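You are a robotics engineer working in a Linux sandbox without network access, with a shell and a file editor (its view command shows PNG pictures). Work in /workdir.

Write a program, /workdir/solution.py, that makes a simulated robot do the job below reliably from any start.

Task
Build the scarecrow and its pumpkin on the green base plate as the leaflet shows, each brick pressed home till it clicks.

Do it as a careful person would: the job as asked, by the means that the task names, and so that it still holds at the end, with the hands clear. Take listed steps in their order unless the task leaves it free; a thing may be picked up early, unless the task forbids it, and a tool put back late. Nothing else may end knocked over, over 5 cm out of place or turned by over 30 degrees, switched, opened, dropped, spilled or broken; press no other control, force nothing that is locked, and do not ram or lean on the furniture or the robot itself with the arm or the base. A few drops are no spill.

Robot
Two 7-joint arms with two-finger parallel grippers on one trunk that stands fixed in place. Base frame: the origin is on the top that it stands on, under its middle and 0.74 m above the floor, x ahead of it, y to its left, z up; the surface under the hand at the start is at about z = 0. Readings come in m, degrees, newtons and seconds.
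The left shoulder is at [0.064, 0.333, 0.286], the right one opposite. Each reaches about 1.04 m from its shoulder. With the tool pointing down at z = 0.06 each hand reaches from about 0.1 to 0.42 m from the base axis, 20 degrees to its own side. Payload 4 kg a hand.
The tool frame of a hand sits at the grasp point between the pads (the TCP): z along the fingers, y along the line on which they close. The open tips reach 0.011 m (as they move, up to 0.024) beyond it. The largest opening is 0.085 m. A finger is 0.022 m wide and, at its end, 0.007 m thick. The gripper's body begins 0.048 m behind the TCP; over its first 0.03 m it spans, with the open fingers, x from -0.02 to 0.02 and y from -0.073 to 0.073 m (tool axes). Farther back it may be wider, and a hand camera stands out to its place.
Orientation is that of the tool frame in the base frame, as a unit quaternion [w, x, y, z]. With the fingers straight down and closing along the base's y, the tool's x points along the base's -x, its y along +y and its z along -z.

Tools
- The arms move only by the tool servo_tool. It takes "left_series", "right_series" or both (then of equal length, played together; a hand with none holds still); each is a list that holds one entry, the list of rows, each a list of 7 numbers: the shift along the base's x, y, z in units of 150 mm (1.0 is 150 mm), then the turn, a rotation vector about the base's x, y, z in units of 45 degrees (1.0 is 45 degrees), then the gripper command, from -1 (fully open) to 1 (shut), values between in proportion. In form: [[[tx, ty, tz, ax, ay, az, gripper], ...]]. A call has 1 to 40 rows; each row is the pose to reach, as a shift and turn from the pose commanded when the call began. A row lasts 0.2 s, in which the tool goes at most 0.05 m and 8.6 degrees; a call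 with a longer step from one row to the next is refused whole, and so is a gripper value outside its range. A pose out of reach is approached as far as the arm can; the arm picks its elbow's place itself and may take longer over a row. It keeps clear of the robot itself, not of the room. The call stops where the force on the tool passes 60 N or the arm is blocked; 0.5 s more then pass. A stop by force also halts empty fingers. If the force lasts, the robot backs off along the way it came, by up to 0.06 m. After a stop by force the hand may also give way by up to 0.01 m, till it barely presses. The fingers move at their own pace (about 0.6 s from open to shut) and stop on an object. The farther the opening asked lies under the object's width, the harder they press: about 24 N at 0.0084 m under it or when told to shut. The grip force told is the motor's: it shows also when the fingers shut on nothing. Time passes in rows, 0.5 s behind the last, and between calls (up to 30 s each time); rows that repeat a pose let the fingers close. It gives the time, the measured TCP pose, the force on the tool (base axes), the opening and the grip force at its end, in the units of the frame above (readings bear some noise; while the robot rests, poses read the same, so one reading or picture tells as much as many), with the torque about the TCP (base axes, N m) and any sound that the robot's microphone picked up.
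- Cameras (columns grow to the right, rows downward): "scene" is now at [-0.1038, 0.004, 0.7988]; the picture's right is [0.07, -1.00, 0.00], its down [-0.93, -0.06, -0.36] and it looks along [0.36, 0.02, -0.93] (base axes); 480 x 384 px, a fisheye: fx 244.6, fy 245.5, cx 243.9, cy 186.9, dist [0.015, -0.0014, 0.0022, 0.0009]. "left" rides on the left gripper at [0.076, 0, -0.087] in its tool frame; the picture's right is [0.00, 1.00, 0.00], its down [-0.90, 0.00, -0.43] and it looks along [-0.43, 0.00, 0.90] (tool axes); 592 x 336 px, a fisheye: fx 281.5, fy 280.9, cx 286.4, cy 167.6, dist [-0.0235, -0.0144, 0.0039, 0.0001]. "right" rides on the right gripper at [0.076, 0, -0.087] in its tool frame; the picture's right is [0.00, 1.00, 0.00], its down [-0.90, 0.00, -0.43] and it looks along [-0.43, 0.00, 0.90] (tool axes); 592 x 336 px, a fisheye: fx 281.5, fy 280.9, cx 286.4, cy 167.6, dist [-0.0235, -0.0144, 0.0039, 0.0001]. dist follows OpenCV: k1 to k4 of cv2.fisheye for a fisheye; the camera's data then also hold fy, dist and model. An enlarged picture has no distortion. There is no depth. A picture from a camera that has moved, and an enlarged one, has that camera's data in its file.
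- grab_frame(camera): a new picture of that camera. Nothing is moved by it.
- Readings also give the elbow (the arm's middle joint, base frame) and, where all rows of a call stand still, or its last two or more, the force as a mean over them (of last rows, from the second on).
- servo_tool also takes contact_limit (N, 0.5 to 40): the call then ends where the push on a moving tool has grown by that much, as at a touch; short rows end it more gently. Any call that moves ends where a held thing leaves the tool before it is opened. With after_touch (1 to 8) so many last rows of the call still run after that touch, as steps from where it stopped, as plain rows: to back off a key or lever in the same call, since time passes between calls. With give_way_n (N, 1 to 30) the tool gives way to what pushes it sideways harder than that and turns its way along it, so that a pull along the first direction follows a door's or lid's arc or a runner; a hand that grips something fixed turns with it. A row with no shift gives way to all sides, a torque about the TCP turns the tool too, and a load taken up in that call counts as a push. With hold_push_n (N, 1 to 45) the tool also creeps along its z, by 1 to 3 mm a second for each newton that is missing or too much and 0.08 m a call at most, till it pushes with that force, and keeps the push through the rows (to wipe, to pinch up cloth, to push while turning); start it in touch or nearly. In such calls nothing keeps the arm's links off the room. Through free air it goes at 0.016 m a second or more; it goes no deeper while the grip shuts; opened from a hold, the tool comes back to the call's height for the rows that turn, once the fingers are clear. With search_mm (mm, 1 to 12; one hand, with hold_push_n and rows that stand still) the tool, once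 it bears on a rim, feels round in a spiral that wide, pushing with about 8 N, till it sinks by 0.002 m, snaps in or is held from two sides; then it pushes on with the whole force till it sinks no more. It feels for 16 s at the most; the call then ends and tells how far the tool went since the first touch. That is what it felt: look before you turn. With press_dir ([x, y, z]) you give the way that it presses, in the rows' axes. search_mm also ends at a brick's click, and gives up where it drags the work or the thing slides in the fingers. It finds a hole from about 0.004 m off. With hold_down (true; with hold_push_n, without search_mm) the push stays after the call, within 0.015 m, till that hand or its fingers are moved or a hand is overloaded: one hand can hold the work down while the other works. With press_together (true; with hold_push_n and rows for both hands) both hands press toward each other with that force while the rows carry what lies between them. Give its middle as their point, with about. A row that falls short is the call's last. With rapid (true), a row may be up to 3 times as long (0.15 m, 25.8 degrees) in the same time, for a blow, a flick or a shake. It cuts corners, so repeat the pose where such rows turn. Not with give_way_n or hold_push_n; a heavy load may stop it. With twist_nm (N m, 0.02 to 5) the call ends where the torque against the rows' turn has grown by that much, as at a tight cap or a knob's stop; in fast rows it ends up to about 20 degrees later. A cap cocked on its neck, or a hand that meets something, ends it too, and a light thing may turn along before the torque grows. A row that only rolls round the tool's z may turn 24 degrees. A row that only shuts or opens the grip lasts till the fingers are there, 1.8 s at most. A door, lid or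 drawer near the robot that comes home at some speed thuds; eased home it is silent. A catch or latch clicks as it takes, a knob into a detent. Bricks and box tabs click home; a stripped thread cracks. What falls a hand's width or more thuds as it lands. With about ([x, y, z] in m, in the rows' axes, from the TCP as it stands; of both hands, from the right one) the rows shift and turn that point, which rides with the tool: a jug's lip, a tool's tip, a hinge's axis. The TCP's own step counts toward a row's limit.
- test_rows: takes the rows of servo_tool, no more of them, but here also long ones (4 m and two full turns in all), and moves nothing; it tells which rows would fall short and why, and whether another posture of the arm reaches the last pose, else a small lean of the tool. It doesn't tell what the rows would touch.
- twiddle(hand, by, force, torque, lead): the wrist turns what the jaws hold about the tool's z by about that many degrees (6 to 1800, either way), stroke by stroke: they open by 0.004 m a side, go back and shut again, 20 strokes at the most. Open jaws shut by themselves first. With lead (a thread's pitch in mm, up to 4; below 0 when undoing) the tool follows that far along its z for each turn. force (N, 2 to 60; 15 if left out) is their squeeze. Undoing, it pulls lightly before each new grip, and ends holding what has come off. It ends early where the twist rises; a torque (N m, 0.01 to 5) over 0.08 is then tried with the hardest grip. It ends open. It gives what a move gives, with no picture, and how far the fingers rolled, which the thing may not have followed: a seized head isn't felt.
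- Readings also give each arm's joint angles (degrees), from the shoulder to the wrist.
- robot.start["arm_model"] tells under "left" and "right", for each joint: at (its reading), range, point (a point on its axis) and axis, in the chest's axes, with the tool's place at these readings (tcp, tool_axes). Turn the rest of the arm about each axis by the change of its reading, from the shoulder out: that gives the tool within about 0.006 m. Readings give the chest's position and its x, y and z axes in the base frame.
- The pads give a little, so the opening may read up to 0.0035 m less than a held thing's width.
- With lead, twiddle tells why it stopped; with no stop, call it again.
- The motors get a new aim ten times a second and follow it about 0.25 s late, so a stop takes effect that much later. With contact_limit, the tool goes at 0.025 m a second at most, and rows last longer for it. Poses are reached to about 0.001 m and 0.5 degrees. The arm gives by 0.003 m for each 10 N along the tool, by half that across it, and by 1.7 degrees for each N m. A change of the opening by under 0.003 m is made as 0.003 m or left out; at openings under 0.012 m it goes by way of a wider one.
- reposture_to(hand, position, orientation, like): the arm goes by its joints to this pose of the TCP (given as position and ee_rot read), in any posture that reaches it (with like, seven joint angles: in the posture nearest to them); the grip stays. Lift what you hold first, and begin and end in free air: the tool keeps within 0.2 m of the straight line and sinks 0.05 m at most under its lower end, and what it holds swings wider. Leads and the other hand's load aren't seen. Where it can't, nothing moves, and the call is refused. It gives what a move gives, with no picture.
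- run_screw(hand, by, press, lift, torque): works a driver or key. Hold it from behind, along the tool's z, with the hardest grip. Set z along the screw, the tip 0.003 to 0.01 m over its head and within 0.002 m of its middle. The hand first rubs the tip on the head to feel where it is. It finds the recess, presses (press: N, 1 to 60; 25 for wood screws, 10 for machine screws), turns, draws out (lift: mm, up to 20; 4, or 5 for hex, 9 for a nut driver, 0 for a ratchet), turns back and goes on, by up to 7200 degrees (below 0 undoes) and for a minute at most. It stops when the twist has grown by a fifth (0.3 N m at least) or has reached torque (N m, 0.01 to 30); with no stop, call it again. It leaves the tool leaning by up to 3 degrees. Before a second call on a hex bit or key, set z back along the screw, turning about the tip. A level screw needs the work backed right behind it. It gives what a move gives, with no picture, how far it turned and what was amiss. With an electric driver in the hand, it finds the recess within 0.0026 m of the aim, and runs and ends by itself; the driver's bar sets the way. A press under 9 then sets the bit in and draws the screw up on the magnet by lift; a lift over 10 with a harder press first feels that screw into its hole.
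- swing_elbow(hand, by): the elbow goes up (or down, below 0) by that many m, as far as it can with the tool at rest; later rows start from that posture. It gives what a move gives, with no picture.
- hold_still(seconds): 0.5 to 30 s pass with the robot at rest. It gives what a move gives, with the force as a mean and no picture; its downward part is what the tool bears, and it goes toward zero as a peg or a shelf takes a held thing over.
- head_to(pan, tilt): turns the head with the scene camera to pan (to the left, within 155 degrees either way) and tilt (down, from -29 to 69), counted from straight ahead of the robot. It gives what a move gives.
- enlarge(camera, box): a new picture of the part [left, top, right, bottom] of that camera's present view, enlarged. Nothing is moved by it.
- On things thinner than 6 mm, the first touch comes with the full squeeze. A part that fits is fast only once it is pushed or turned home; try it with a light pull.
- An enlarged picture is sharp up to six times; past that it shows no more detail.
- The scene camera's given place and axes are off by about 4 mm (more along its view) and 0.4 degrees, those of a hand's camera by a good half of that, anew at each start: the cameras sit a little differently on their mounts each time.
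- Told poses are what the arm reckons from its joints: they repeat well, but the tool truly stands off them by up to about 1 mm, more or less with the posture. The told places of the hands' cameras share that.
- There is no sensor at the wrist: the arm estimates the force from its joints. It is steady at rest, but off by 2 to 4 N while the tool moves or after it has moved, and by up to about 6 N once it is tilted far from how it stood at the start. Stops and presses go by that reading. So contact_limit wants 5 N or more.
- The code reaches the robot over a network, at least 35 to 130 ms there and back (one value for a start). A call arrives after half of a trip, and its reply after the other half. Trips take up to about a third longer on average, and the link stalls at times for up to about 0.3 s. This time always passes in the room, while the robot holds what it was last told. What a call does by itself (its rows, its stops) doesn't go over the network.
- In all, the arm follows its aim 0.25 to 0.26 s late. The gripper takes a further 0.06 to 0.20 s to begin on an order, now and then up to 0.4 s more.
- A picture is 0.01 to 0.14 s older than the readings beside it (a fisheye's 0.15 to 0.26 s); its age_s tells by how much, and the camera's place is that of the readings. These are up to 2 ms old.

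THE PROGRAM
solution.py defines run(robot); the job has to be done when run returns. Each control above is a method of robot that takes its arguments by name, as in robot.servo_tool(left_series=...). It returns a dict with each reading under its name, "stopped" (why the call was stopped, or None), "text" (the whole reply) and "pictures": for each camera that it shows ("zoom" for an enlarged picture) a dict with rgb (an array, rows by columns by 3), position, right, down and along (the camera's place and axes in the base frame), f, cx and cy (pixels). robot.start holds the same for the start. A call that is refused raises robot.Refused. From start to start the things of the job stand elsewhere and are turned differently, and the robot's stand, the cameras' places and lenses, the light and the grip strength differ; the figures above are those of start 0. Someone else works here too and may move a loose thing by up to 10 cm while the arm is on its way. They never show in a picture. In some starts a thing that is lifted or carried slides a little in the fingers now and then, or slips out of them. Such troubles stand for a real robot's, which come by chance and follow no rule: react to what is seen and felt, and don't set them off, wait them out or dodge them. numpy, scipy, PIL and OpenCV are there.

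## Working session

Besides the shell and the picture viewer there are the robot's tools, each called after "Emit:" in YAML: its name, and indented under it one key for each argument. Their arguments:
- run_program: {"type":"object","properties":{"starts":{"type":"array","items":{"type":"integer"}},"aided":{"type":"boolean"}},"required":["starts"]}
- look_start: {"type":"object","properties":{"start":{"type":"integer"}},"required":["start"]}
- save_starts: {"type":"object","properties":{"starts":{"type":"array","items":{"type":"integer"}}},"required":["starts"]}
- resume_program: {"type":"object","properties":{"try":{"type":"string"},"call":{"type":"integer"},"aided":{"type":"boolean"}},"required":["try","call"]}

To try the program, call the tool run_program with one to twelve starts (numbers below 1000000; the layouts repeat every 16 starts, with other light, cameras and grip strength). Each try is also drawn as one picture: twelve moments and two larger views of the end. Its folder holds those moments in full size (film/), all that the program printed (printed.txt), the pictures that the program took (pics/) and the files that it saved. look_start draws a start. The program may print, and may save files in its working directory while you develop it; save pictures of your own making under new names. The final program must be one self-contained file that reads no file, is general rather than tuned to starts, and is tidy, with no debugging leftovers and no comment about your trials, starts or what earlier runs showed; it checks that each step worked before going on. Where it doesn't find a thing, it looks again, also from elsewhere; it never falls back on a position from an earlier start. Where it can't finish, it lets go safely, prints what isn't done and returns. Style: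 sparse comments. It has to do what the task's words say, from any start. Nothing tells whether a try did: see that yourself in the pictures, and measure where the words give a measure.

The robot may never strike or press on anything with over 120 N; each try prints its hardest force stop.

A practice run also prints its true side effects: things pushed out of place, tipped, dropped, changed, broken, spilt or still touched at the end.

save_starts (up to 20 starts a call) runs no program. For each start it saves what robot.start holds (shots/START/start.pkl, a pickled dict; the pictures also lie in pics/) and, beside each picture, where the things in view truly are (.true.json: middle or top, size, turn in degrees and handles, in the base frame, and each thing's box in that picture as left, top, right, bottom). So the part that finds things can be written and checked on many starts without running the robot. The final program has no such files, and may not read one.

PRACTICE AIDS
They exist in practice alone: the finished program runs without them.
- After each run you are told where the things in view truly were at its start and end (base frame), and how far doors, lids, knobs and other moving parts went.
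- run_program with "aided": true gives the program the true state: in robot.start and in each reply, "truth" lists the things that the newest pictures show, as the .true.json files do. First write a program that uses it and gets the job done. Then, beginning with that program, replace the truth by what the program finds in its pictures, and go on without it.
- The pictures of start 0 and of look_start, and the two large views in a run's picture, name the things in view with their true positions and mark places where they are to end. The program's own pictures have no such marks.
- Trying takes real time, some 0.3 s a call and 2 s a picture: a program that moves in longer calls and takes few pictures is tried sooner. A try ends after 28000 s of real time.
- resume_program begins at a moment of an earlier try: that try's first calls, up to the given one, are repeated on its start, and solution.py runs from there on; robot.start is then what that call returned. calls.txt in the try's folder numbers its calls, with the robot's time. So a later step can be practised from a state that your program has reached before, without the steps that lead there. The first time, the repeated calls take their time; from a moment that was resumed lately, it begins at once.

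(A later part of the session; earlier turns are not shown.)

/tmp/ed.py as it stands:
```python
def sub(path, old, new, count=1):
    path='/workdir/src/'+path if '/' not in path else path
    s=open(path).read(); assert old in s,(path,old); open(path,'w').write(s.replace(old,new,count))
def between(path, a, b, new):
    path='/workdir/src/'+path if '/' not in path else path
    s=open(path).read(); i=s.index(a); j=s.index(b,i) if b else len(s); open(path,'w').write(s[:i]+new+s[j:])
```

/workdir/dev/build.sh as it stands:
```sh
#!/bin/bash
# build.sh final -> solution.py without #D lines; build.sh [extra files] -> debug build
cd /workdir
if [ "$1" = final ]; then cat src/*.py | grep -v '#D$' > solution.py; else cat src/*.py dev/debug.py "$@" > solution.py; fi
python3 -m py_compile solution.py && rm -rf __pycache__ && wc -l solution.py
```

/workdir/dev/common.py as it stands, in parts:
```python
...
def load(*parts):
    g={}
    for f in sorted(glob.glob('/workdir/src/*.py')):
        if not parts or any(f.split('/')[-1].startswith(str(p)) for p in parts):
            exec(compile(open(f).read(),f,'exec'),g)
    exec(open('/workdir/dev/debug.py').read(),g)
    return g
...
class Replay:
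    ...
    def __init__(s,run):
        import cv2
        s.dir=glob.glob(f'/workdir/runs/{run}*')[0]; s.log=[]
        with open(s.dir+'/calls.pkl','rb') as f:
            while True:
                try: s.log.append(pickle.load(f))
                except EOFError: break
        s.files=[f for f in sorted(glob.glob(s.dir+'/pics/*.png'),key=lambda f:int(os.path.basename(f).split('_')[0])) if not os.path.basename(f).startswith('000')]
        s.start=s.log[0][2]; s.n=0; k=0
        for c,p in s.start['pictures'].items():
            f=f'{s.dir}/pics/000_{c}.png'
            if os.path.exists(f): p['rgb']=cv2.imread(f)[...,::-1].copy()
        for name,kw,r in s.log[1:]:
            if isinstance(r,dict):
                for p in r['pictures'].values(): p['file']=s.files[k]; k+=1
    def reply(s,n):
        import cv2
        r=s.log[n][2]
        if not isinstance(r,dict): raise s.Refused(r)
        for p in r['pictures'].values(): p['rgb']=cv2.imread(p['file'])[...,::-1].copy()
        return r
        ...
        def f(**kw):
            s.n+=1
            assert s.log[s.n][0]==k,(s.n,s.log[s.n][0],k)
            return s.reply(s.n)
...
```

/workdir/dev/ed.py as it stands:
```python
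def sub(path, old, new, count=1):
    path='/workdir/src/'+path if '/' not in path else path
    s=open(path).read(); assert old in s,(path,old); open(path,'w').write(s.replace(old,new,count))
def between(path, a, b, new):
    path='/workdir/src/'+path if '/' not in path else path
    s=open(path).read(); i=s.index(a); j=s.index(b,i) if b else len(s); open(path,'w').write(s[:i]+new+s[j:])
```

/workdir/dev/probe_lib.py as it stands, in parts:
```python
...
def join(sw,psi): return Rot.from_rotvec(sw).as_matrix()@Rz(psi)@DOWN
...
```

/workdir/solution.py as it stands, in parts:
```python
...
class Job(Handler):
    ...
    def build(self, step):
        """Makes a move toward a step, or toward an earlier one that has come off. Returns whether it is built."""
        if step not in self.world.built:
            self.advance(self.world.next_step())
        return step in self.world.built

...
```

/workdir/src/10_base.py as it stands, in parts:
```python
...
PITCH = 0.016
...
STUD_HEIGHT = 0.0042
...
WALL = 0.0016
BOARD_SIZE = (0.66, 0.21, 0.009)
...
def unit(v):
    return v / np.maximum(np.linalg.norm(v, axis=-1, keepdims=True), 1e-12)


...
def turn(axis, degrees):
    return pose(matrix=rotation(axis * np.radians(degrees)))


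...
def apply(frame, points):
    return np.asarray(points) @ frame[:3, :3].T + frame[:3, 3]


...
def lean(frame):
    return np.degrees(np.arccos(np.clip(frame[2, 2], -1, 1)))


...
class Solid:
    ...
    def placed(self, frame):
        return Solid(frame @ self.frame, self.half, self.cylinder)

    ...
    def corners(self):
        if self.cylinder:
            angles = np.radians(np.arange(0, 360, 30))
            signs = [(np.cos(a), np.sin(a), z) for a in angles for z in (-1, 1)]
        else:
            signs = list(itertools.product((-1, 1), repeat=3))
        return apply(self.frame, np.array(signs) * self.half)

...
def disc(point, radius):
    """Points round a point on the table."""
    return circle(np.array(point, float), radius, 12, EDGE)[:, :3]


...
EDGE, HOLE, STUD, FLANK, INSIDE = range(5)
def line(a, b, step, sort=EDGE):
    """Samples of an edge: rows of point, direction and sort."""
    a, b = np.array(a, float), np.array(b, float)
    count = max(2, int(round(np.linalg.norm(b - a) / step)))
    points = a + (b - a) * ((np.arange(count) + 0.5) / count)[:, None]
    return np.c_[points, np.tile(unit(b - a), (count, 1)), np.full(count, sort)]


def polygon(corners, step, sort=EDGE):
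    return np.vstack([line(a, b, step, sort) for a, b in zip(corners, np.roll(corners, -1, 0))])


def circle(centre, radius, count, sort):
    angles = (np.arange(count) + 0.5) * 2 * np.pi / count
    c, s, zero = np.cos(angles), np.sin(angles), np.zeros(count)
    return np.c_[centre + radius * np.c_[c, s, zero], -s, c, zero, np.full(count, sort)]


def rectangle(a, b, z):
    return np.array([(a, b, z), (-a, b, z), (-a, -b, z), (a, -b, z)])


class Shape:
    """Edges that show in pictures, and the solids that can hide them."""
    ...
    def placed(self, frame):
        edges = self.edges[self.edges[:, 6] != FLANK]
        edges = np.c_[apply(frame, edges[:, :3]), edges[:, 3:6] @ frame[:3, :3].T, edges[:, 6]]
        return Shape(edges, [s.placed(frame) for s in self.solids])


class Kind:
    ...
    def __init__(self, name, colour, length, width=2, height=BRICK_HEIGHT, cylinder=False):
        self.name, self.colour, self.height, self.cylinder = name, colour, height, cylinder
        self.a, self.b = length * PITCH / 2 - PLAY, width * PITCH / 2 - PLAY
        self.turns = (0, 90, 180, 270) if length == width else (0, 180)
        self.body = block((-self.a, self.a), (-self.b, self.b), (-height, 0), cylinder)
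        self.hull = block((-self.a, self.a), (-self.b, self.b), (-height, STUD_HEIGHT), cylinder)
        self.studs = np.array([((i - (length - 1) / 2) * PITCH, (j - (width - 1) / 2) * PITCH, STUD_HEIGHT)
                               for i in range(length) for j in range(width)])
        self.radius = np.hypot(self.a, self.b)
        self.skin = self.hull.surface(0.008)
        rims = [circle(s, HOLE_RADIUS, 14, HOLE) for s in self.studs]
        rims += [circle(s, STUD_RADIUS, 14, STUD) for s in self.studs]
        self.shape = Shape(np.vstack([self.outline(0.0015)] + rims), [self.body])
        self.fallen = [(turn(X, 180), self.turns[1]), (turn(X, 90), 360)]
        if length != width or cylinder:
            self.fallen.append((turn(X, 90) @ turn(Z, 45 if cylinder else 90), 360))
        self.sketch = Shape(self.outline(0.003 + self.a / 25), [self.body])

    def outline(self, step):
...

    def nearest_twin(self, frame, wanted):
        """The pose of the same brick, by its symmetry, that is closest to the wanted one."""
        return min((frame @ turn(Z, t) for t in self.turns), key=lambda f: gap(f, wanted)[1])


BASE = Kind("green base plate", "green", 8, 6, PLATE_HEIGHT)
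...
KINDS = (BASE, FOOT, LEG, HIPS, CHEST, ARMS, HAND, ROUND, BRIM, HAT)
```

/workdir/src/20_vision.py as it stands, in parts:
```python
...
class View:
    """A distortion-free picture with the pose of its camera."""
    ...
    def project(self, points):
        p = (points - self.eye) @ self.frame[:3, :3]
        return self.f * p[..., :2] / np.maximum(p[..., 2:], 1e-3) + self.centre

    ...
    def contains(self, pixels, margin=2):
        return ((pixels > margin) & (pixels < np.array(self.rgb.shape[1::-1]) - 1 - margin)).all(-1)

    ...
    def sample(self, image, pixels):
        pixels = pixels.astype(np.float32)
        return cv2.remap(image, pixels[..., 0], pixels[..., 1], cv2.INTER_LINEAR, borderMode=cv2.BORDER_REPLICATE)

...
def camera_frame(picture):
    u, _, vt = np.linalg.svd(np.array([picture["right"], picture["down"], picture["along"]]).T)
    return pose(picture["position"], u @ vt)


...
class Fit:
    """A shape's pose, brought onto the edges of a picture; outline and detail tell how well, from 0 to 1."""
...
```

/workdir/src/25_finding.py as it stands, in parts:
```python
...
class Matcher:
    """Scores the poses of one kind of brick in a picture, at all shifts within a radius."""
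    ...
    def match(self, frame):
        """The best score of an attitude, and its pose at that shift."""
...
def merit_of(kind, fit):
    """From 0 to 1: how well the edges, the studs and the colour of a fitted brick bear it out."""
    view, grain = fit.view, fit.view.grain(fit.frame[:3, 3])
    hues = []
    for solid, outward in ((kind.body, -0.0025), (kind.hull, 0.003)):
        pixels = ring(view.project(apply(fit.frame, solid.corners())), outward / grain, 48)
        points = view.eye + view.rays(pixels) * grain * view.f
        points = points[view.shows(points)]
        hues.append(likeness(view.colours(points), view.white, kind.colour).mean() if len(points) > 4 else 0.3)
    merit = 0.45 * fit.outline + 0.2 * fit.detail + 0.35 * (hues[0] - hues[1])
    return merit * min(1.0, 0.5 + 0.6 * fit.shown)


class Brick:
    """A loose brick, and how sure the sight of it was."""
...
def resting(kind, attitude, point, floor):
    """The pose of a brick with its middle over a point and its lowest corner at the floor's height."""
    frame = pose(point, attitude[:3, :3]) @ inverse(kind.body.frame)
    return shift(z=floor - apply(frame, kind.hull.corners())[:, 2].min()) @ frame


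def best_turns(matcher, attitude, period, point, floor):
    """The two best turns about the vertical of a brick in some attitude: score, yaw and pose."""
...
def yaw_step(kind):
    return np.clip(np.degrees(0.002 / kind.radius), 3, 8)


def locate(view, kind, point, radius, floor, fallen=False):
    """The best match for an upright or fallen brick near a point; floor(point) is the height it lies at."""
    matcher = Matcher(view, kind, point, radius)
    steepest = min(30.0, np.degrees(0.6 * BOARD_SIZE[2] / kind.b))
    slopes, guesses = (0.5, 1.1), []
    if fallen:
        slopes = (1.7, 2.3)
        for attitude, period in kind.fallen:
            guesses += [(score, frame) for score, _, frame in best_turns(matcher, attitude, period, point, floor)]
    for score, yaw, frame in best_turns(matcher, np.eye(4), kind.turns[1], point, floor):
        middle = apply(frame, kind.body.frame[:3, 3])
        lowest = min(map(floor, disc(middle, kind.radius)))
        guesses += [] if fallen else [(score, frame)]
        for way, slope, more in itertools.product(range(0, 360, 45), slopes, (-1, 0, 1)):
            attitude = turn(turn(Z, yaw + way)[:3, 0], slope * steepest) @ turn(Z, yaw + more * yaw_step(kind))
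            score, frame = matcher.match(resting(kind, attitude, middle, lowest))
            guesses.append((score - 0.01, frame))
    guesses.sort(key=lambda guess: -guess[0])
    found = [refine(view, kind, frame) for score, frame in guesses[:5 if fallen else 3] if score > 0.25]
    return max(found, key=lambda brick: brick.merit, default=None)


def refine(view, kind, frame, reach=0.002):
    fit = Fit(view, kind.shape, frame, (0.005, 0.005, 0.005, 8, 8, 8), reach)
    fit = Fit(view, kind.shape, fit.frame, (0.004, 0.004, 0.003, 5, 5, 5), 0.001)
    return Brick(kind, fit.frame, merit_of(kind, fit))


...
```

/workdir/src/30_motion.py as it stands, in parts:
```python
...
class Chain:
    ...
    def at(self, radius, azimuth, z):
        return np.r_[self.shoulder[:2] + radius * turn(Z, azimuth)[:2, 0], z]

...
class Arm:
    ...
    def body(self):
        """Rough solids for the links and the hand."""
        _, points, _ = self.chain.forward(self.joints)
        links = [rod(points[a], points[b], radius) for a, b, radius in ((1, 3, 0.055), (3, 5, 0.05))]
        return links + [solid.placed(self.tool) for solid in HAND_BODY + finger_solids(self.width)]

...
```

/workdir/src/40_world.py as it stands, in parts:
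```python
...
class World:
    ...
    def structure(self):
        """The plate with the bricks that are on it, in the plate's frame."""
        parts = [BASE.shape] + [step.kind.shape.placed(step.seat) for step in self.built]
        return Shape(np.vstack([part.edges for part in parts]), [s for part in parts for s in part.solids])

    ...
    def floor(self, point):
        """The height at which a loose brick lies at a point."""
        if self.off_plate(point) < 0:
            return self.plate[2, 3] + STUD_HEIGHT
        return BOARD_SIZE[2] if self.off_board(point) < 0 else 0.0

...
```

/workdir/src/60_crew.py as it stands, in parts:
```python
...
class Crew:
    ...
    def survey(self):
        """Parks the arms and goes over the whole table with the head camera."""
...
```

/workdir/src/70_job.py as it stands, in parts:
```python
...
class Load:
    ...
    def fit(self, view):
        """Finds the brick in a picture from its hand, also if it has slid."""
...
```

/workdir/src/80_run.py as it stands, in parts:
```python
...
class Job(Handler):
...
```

View /tmp/m.png

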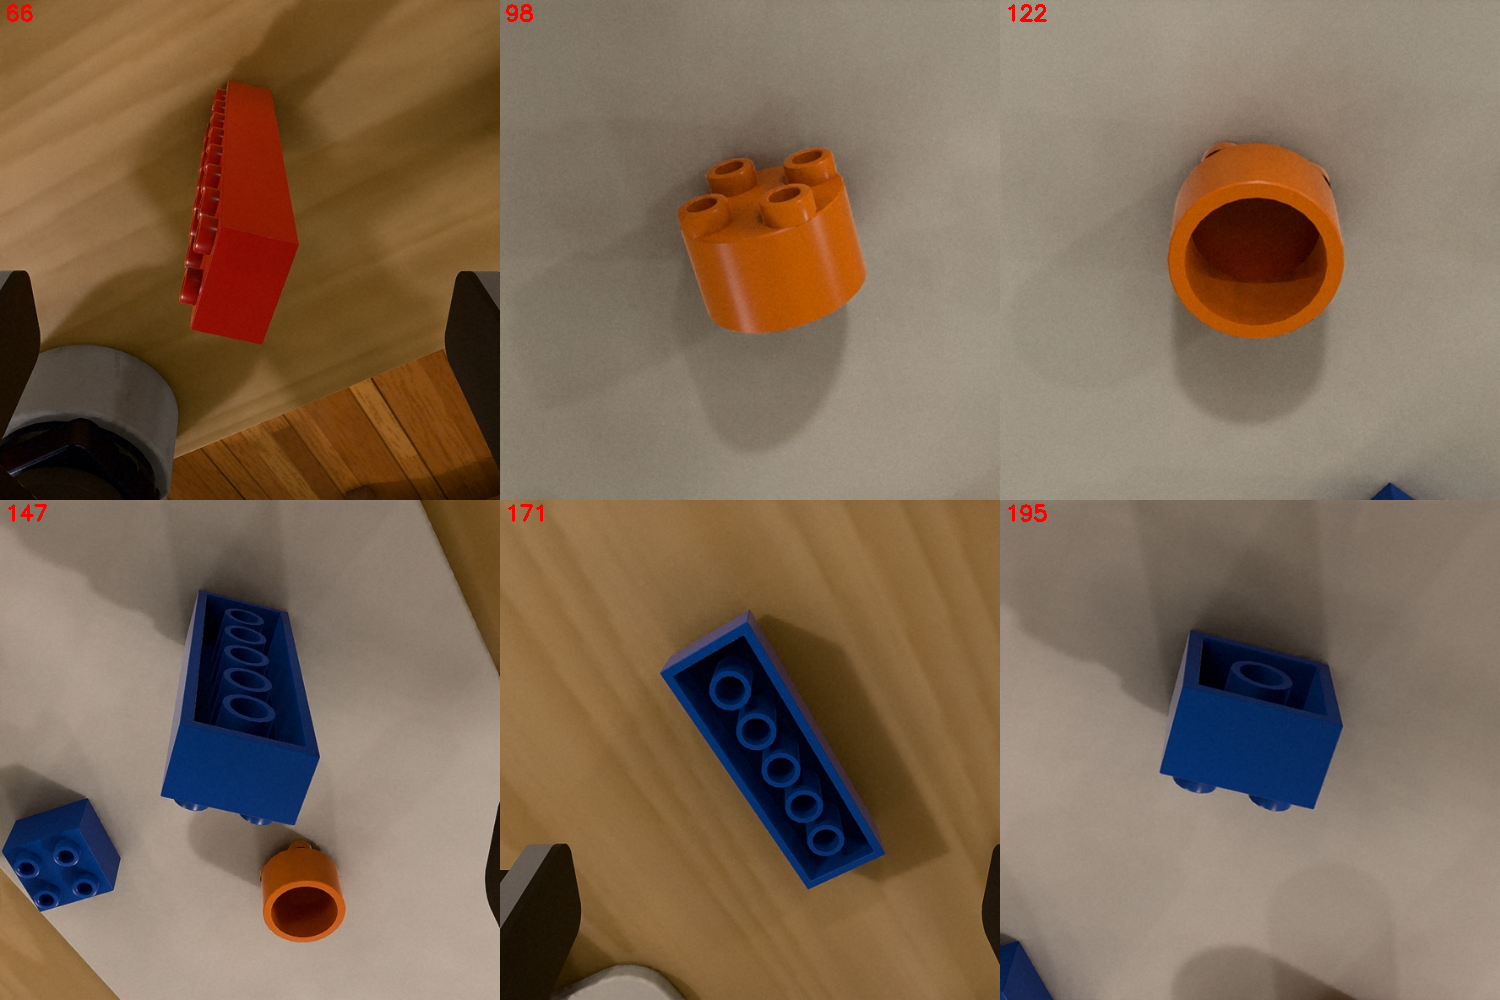

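```bash
cd /workdir && export OMP_NUM_THREADS=1 OPENBLAS_NUM_THREADS=1 && cat > /tmp/t2.py <<'E'
import sys; sys.path.insert(0,'/workdir/dev')
from common import *
import numpy as np, cv2
g=load(); globals().update({k:v for k,v in g.items() if k[0]!='_' and k!='time'})
R=Replay('033_start16'); K={k.name:k for k in KINDS}; ims=[]
for n,name,f0,f1,cam,white in pickle.load(open(R.dir+'/out.pkl','rb')):
    if n not in (122,171,195): continue
    z=R.reply(n)['pictures']['zoom']; v=View(z['rgb'],cam,z['f'],z['cx'],z['cy']); k=K[name]
    G=np.mgrid[-.02:.02:.0001,-.02:.02:.0001].transpose(1,2,0); P=np.dstack([G,np.full(G.shape[:2],-k.height)])
    im=v.sample(v.rgb.astype(np.float32),v.project(apply(f1,P)))
    im=np.clip(im*1.8,0,255).astype(np.uint8).copy()
    for r in (4.3,6.4): cv2.circle(im,(200,200),int(r*10),(255,255,0),1)
    for a in (k.b,k.b-.003):
        a=int(round(a*1e4)); 
        cv2.circle(im,(200,200),a,(255,255,0),1) if k.cylinder else (cv2.line(im,(200-a,0),(200-a,150),(255,255,0),1),cv2.line(im,(200+a,0),(200+a,150),(255,255,0),1))
    ims.append(im)
cv2.imwrite('/tmp/m.png',np.hstack(ims)[...,::-1])
E
python3 /tmp/t2.py; grep -n WALL src/*.py
```

```text
src/10_base.py:19:WALL = 0.0016
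```

View /tmp/m.png

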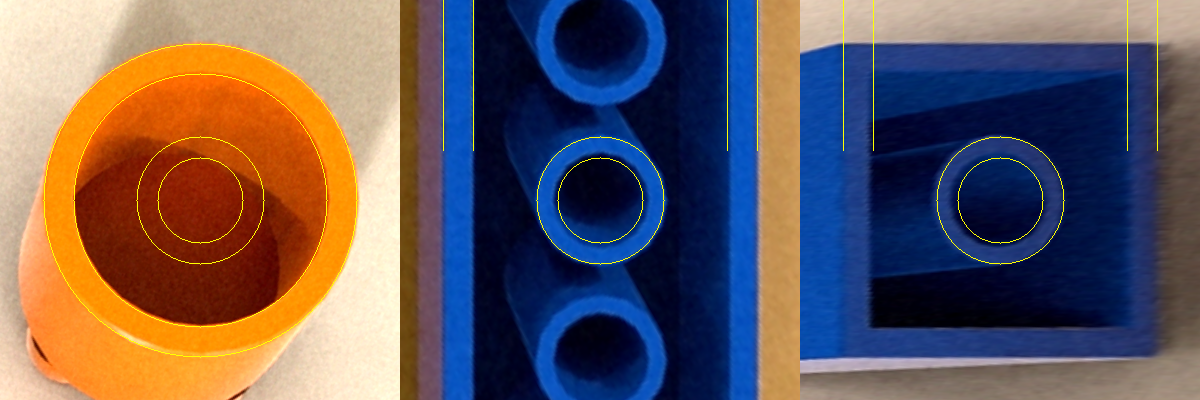

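```bash
cd /workdir && export OMP_NUM_THREADS=1 OPENBLAS_NUM_THREADS=1 && python3 - <<'E'
import sys; sys.path.insert(0,'dev')
from ed import *
sub('10_base.py','WALL = 0.0016','WALL = 0.0029\nTUBE_RADII = (0.0047, 0.0065)')
sub('10_base.py','''        self.shape = Shape(np.vstack([self.outline(0.0015)] + rims), [self.body])
''','''        self.shape = Shape(np.vstack([self.outline(0.0015)] + rims + self.underside()), [self.body])
''')
sub('10_base.py','''    def nearest_twin(self''','''    def underside(self):
        if self.cylinder:
            return [circle(-self.height * Z, self.a - WALL, 48, INSIDE)]
        tubes = [s - [PITCH / 2, PITCH / 2, STUD_HEIGHT + self.height] for s in self.studs if (s > self.studs[0])[:2].all()]
        rim = polygon(rectangle(self.a - WALL, self.b - WALL, -self.height), 0.002, INSIDE)
        return [rim] + [circle(tube, radius, 14, INSIDE) for tube in tubes for radius in TUBE_RADII]

    def nearest_twin(self''')
sub('10_base.py','''        edges = self.edges[self.edges[:, 6] != FLANK]
''','''        edges = self.edges[~np.isin(self.edges[:, 6], (FLANK, INSIDE))]
''')
sub('40_world.py','''parts = [BASE.shape] + [step''','''parts = [BASE.shape.placed(np.eye(4))] + [step''')
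E
cat > /tmp/t3.py <<'E'
import sys; sys.path.insert(0,'/workdir/dev')
from common import *
import numpy as np, cv2
g=load(); globals().update({k:v for k,v in g.items() if k[0]!='_' and k!='time'})
R=Replay(sys.argv[1]); K={k.name:k for k in KINDS}
J=Job(R); J.survey(); w=J.world
outs=pickle.load(open(R.dir+'/out.pkl','rb'))
def report(v,k,f1):
    b=Brick(k,f1); s=[]
    for fallen in (0,1):
        for kk in KINDS:
            if kk.colour==k.colour:
                t=time.time(); x=locate(v,kk,b.middle*[1,1,0]+.018*Z,kk.radius,w.floor,fallen)
                if x: f=Fit(v,kk.shape,x.frame,(1e-5,)*3+(.01,)*3,.0005); s.append('%s %s lean %d d%.0f: %.2f (%.2f %.2f)'%(kk.name[-9:-5],'F' if fallen else 'U',lean(x.frame),np.linalg.norm(x.middle-b.middle)*1e3,x.merit,f.outline,f.detail))
    print('  true %.2f'%refine(v,k,f1,.005).merit,'|',' | '.join(s))
for n,name,f0,f1,cam,white in outs:
    z=R.reply(n)['pictures']['zoom']; v=View(z['rgb'],cam,z['f'],z['cx'],z['cy']); v.white=white
    print(n,name,'lean %d'%lean(f1)); report(v,K[name],f1)
last={o[1]:o[3] for o in outs}
for n in range(len(R.log)-8,len(R.log)):
    z=R.reply(n)['pictures']['zoom']; v=View(z['rgb'],camera_frame(z),z['f'],z['cx'],z['cy']); v.white=J.head.white
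    for name,f1 in last.items():
        if v.contains(v.project(K[name].hull.placed(f1).corners()),25).all(): print('head',n,name,'lean %d'%lean(f1)); report(v,K[name],f1)
E
python3 /tmp/t3.py 033_start16 | grep -v '^#'
```

```text
66 red 2x8 brick lean 90
  true 0.64 | 2x4  U lean 22 d50: 0.41 (0.56 0.03) | 2x8  U lean 17 d57: 0.30 (0.21 0.04) | 2x4  F lean 90 d52: 0.50 (0.57 0.59) | 2x8  F lean 89 d2: 0.61 (0.58 0.27)
98 orange round brick lean 89
  true 0.78 | und  U lean 26 d1: 0.49 (0.39 0.06) | und  F lean 90 d3: 0.63 (0.62 0.15)
122 orange round brick lean 179
  true 0.80 | und  U lean 0 d0: 0.67 (0.85 0.10) | und  F lean 31 d5: 0.60 (0.59 0.06)
147 blue 2x6 brick lean 89
  true 0.93 | 2x2  U lean 20 d35: 0.50 (0.62 0.08) | 2x6  U lean 23 d42: 0.31 (0.34 0.04) | 2x2  F lean 90 d30: 0.53 (0.62 0.11) | 2x6  F lean 89 d0: 0.93 (0.88 0.92)
171 blue 2x6 brick lean 180
  true 0.80 | 2x2  U lean 8 d32: 0.57 (0.60 0.11) | 2x6  U lean 8 d6: 0.74 (0.83 0.10) | 2x2  F lean 43 d32: 0.49 (0.48 0.11) | 2x6  F lean 179 d0: 0.80 (0.94 0.96)
195 blue 2x2 brick lean 89
  true 0.89 | 2x2  U lean 19 d3: 0.48 (0.32 0.06) | 2x6  U lean 8 d37: 0.31 (0.35 0.08) | 2x2  F lean 90 d0: 0.89 (0.87 0.77) | 2x6  F lean 90 d32: 0.45 (0.54 0.30)
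head 204 red 2x8 brick lean 90
  true 0.48 | 2x4  U lean 11 d56: 0.41 (0.43 0.11) | 2x8  U lean 21 d36: 0.30 (0.37 0.10) | 2x4  F lean 88 d41: 0.65 (0.55 0.51) | 2x8  F lean 89 d6: 0.71 (0.67 0.51)
head 204 blue 2x2 brick lean 89
  true 0.40 | 2x2  U lean 18 d8: 0.43 (0.44 0.13) | 2x6  U lean 22 d32: 0.22 (0.23 0.04) | 2x2  F lean 89 d7: 0.73 (0.74 0.42) | 2x6  F lean 89 d28: 0.30 (0.35 0.13)
head 205 orange round brick lean 179
  true 0.42 | und  U lean 5 d8: 0.53 (0.70 0.19) | und  F lean 29 d7: 0.57 (0.60 0.06)
head 205 blue 2x2 brick lean 89
  true 0.23 | 2x2  U lean 18 d7: 0.42 (0.41 0.14) | 2x6  U lean 21 d35: 0.22 (0.30 0.05) | 2x2  F lean 89 d7: 0.72 (0.76 0.41) | 2x6  F lean 91 d28: 0.32 (0.40 0.06)
head 209 blue 2x6 brick lean 180
  true 0.64 | 2x2  U lean 10 d25: 0.55 (0.67 0.18) | 2x6  U lean 3 d15: 0.73 (0.87 0.22) | 2x2  F lean 50 d22: 0.48 (0.36 0.41) | 2x6  F lean 177 d10: 0.78 (0.87 0.50)
```

```bash
cd /workdir && export OMP_NUM_THREADS=1 OPENBLAS_NUM_THREADS=1 && python3 - <<'E'
import sys; sys.path.insert(0,'dev')
from ed import *
sub('10_base.py','''        self.fallen = [(turn(X, 180), self.turns[1]), (turn(X, 90), 360)]
        if length != width or cylinder:
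            self.fallen.append((turn(X, 90) @ turn(Z, 45 if cylinder else 90), 360))
''','''        rolls = range(0, self.turns[1], 18 if cylinder else 90)
        self.fallen = [(turn(X, 180), self.turns[1])] + [(turn(X, 90) @ turn(Z, roll), 360) for roll in rolls]
''')
between('25_finding.py','def locate(view','def refine(','''def locate(view, kind, point, radius, floor, fallen=False):
    """The best match for an upright or fallen brick near a point; floor(point) is the height it lies at."""
    matcher = Matcher(view, kind, point, radius)
    steepest = min(30.0, np.degrees(0.6 * BOARD_SIZE[2] / kind.b))
    guesses = []
    for score, yaw, frame in best_turns(matcher, np.eye(4), kind.turns[1], point, floor):
        middle = apply(frame, kind.body.frame[:3, 3])
        lowest = min(map(floor, disc(middle, kind.radius)))
        guesses += [] if fallen else [(score, frame)]
        for way, slope, more in itertools.product(range(0, 360, 45), (1.7, 2.3) if fallen else (0.5, 1.1), (-1, 0, 1)):
            attitude = turn(turn(Z, yaw + way)[:3, 0], slope * steepest) @ turn(Z, yaw + more * yaw_step(kind))
            score, frame = matcher.match(resting(kind, attitude, middle, lowest))
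            guesses.append((score - 0.01, frame))
    guesses = sorted(guesses, key=lambda guess: -guess[0])[:3]
    for attitude, period in kind.fallen if fallen else ():
        guesses += [(score, frame) for score, _, frame in best_turns(matcher, attitude, period, point, floor)]
    found = [refine(view, kind, frame) for score, frame in guesses if score > 0.25]
    return max(found, key=lambda brick: brick.merit, default=None)


''')
sub('25_finding.py','''    return merit * min(1.0, 0.5 + 0.6 * fit.shown)''','''    if grain < 0.0007 and abs(unit(view.eye - fit.frame[:3, 3]) @ fit.frame[:3, 2]) > 0.55:
        merit *= min(1.0, 0.5 + 1.5 * fit.detail)
    return merit * min(1.0, 0.5 + 0.6 * fit.shown)''')
E
time python3 /tmp/t3.py 033_start16 | grep -v '^#'; ls dev
```

```text
66 red 2x8 brick lean 90
  true 0.64 | 2x4  U lean 22 d85: 0.32 (0.33 0.01) | 2x8  U lean 17 d57: 0.17 (0.21 0.04) | 2x4  F lean 90 d52: 0.50 (0.57 0.59) | 2x8  F lean 89 d2: 0.61 (0.58 0.27)
98 orange round brick lean 89
  true 0.78 | und  U lean 26 d1: 0.28 (0.39 0.06) | und  F lean 89 d0: 0.78 (0.61 0.89)
122 orange round brick lean 179
  true 0.80 | und  U lean 0 d1: 0.50 (0.78 0.17) | und  F lean 179 d1: 0.80 (0.76 0.95)
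147 blue 2x6 brick lean 89
  true 0.93 | 2x2  U lean 20 d35: 0.31 (0.62 0.08) | 2x6  U lean 23 d42: 0.17 (0.34 0.04) | 2x2  F lean 90 d30: 0.53 (0.62 0.11) | 2x6  F lean 89 d0: 0.93 (0.88 0.92)
171 blue 2x6 brick lean 180
  true 0.80 | 2x2  U lean 8 d32: 0.37 (0.60 0.11) | 2x6  U lean 8 d6: 0.48 (0.83 0.10) | 2x2  F lean 179 d29: 0.54 (0.63 0.40) | 2x6  F lean 179 d0: 0.80 (0.94 0.96)
195 blue 2x2 brick lean 89
  true 0.89 | 2x2  U lean 20 d2: 0.28 (0.24 0.09) | 2x6  U lean 8 d37: 0.19 (0.35 0.08) | 2x2  F lean 90 d0: 0.89 (0.87 0.77) | 2x6  F lean 90 d32: 0.45 (0.54 0.30)
head 204 red 2x8 brick lean 90
  true 0.48 | 2x4  U lean 11 d56: 0.41 (0.43 0.11) | 2x8  U lean 21 d36: 0.30 (0.37 0.10) | 2x4  F lean 88 d41: 0.65 (0.55 0.51) | 2x8  F lean 89 d6: 0.71 (0.67 0.51)
head 204 blue 2x2 brick lean 89
  true 0.40 | 2x2  U lean 18 d8: 0.43 (0.44 0.13) | 2x6  U lean 22 d32: 0.22 (0.23 0.04) | 2x2  F lean 89 d7: 0.73 (0.74 0.42) | 2x6  F lean 89 d28: 0.30 (0.35 0.13)
head 205 orange round brick lean 179
  true 0.42 | und  U lean 5 d8: 0.53 (0.70 0.19) | und  F lean 30 d7: 0.56 (0.59 0.07)
head 205 blue 2x2 brick lean 89
  true 0.23 | 2x2  U lean 18 d7: 0.42 (0.41 0.14) | 2x6  U lean 21 d35: 0.22 (0.30 0.05) | 2x2  F lean 89 d7: 0.72 (0.76 0.41) | 2x6  F lean 89 d28: 0.33 (0.40 0.14)
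head 209 blue 2x6 brick lean 180
  true 0.64 | 2x2  U lean 10 d25: 0.55 (0.67 0.18) | 2x6  U lean 3 d15: 0.73 (0.87 0.22) | 2x2  F lean 176 d21: 0.56 (0.55 0.27) | 2x6  F lean 177 d10: 0.78 (0.87 0.50)
build.sh
common.py
debug.py
ed.py
engage_stats.py
heard.py
hips.py
mkresume.py
pics.py
probe2.py
probe_dither.py
probe_flip.py
probe_lib.py
probe_peck.py
probe_search.py
probe_stiff.py
probe_survey.py
seq.py
show.sh
t_flip.py
t_plan.py
t_survey.py
upto.py
real	0m33.577s
user	0m32.913s
sys	0m0.234s
```

```bash
cd /workdir && export OMP_NUM_THREADS=1 OPENBLAS_NUM_THREADS=1 && cat > dev/mkfresh.py <<'E'
"mkfresh.py RUN N [extra.py] -> solution.py that starts the whole job afresh from call N of a run"
import sys,base64,subprocess,pickle,zlib; sys.path.insert(0,'/workdir/dev')
from common import *
import numpy as np
R=Replay(sys.argv[1]); n=int(sys.argv[2]); s=dict(R.start)
for p in s['pictures'].values(): p['rgb']=np.zeros(p['rgb'].shape,np.uint8)
while not (isinstance(R.log[n][2],dict) and 'left_position' in R.log[n][2]): n-=1
s.update({k:v for k,v in R.log[n][2].items() if k!='pictures'})
blob=base64.b64encode(zlib.compress(pickle.dumps(s))).decode()
open('/tmp/res_head.py','w').write(f'''
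_run=run
def run(robot):
    import base64,zlib
    class P:
        Refused=robot.Refused
        start=_pickle.loads(zlib.decompress(base64.b64decode("{blob}")))
        def __getattr__(s,k): return getattr(robot,k)
    _run(P())
''')
subprocess.run(['/workdir/dev/build.sh','/tmp/res_head.py',*sys.argv[3:]])
E
for r in runs/02[0-7]*; do [ -f $r/log.txt ] && awk '/plan.*->/{b=($0~/black/)} b&&/sup \[/{match($0,/sup \[[0-9. ]+\]/); printf "%s ", substr($0,RSTART+10,4)}' $r/log.txt; done | tr ' ' '\n' | sort -n | head -12 | tr '\n' ' '; python3 dev/mkfresh.py 033_start16 210
```

```text
0.51 0.51 0.51 0.51 0.51 0.53 0.55 0.55 0.56 0.57 0.58 0.58 2378 solution.py
```

Emit:
resume_program:
  try: "033_start16"
  call: 210

```text
refused: call: 1 to 207 in that try
```

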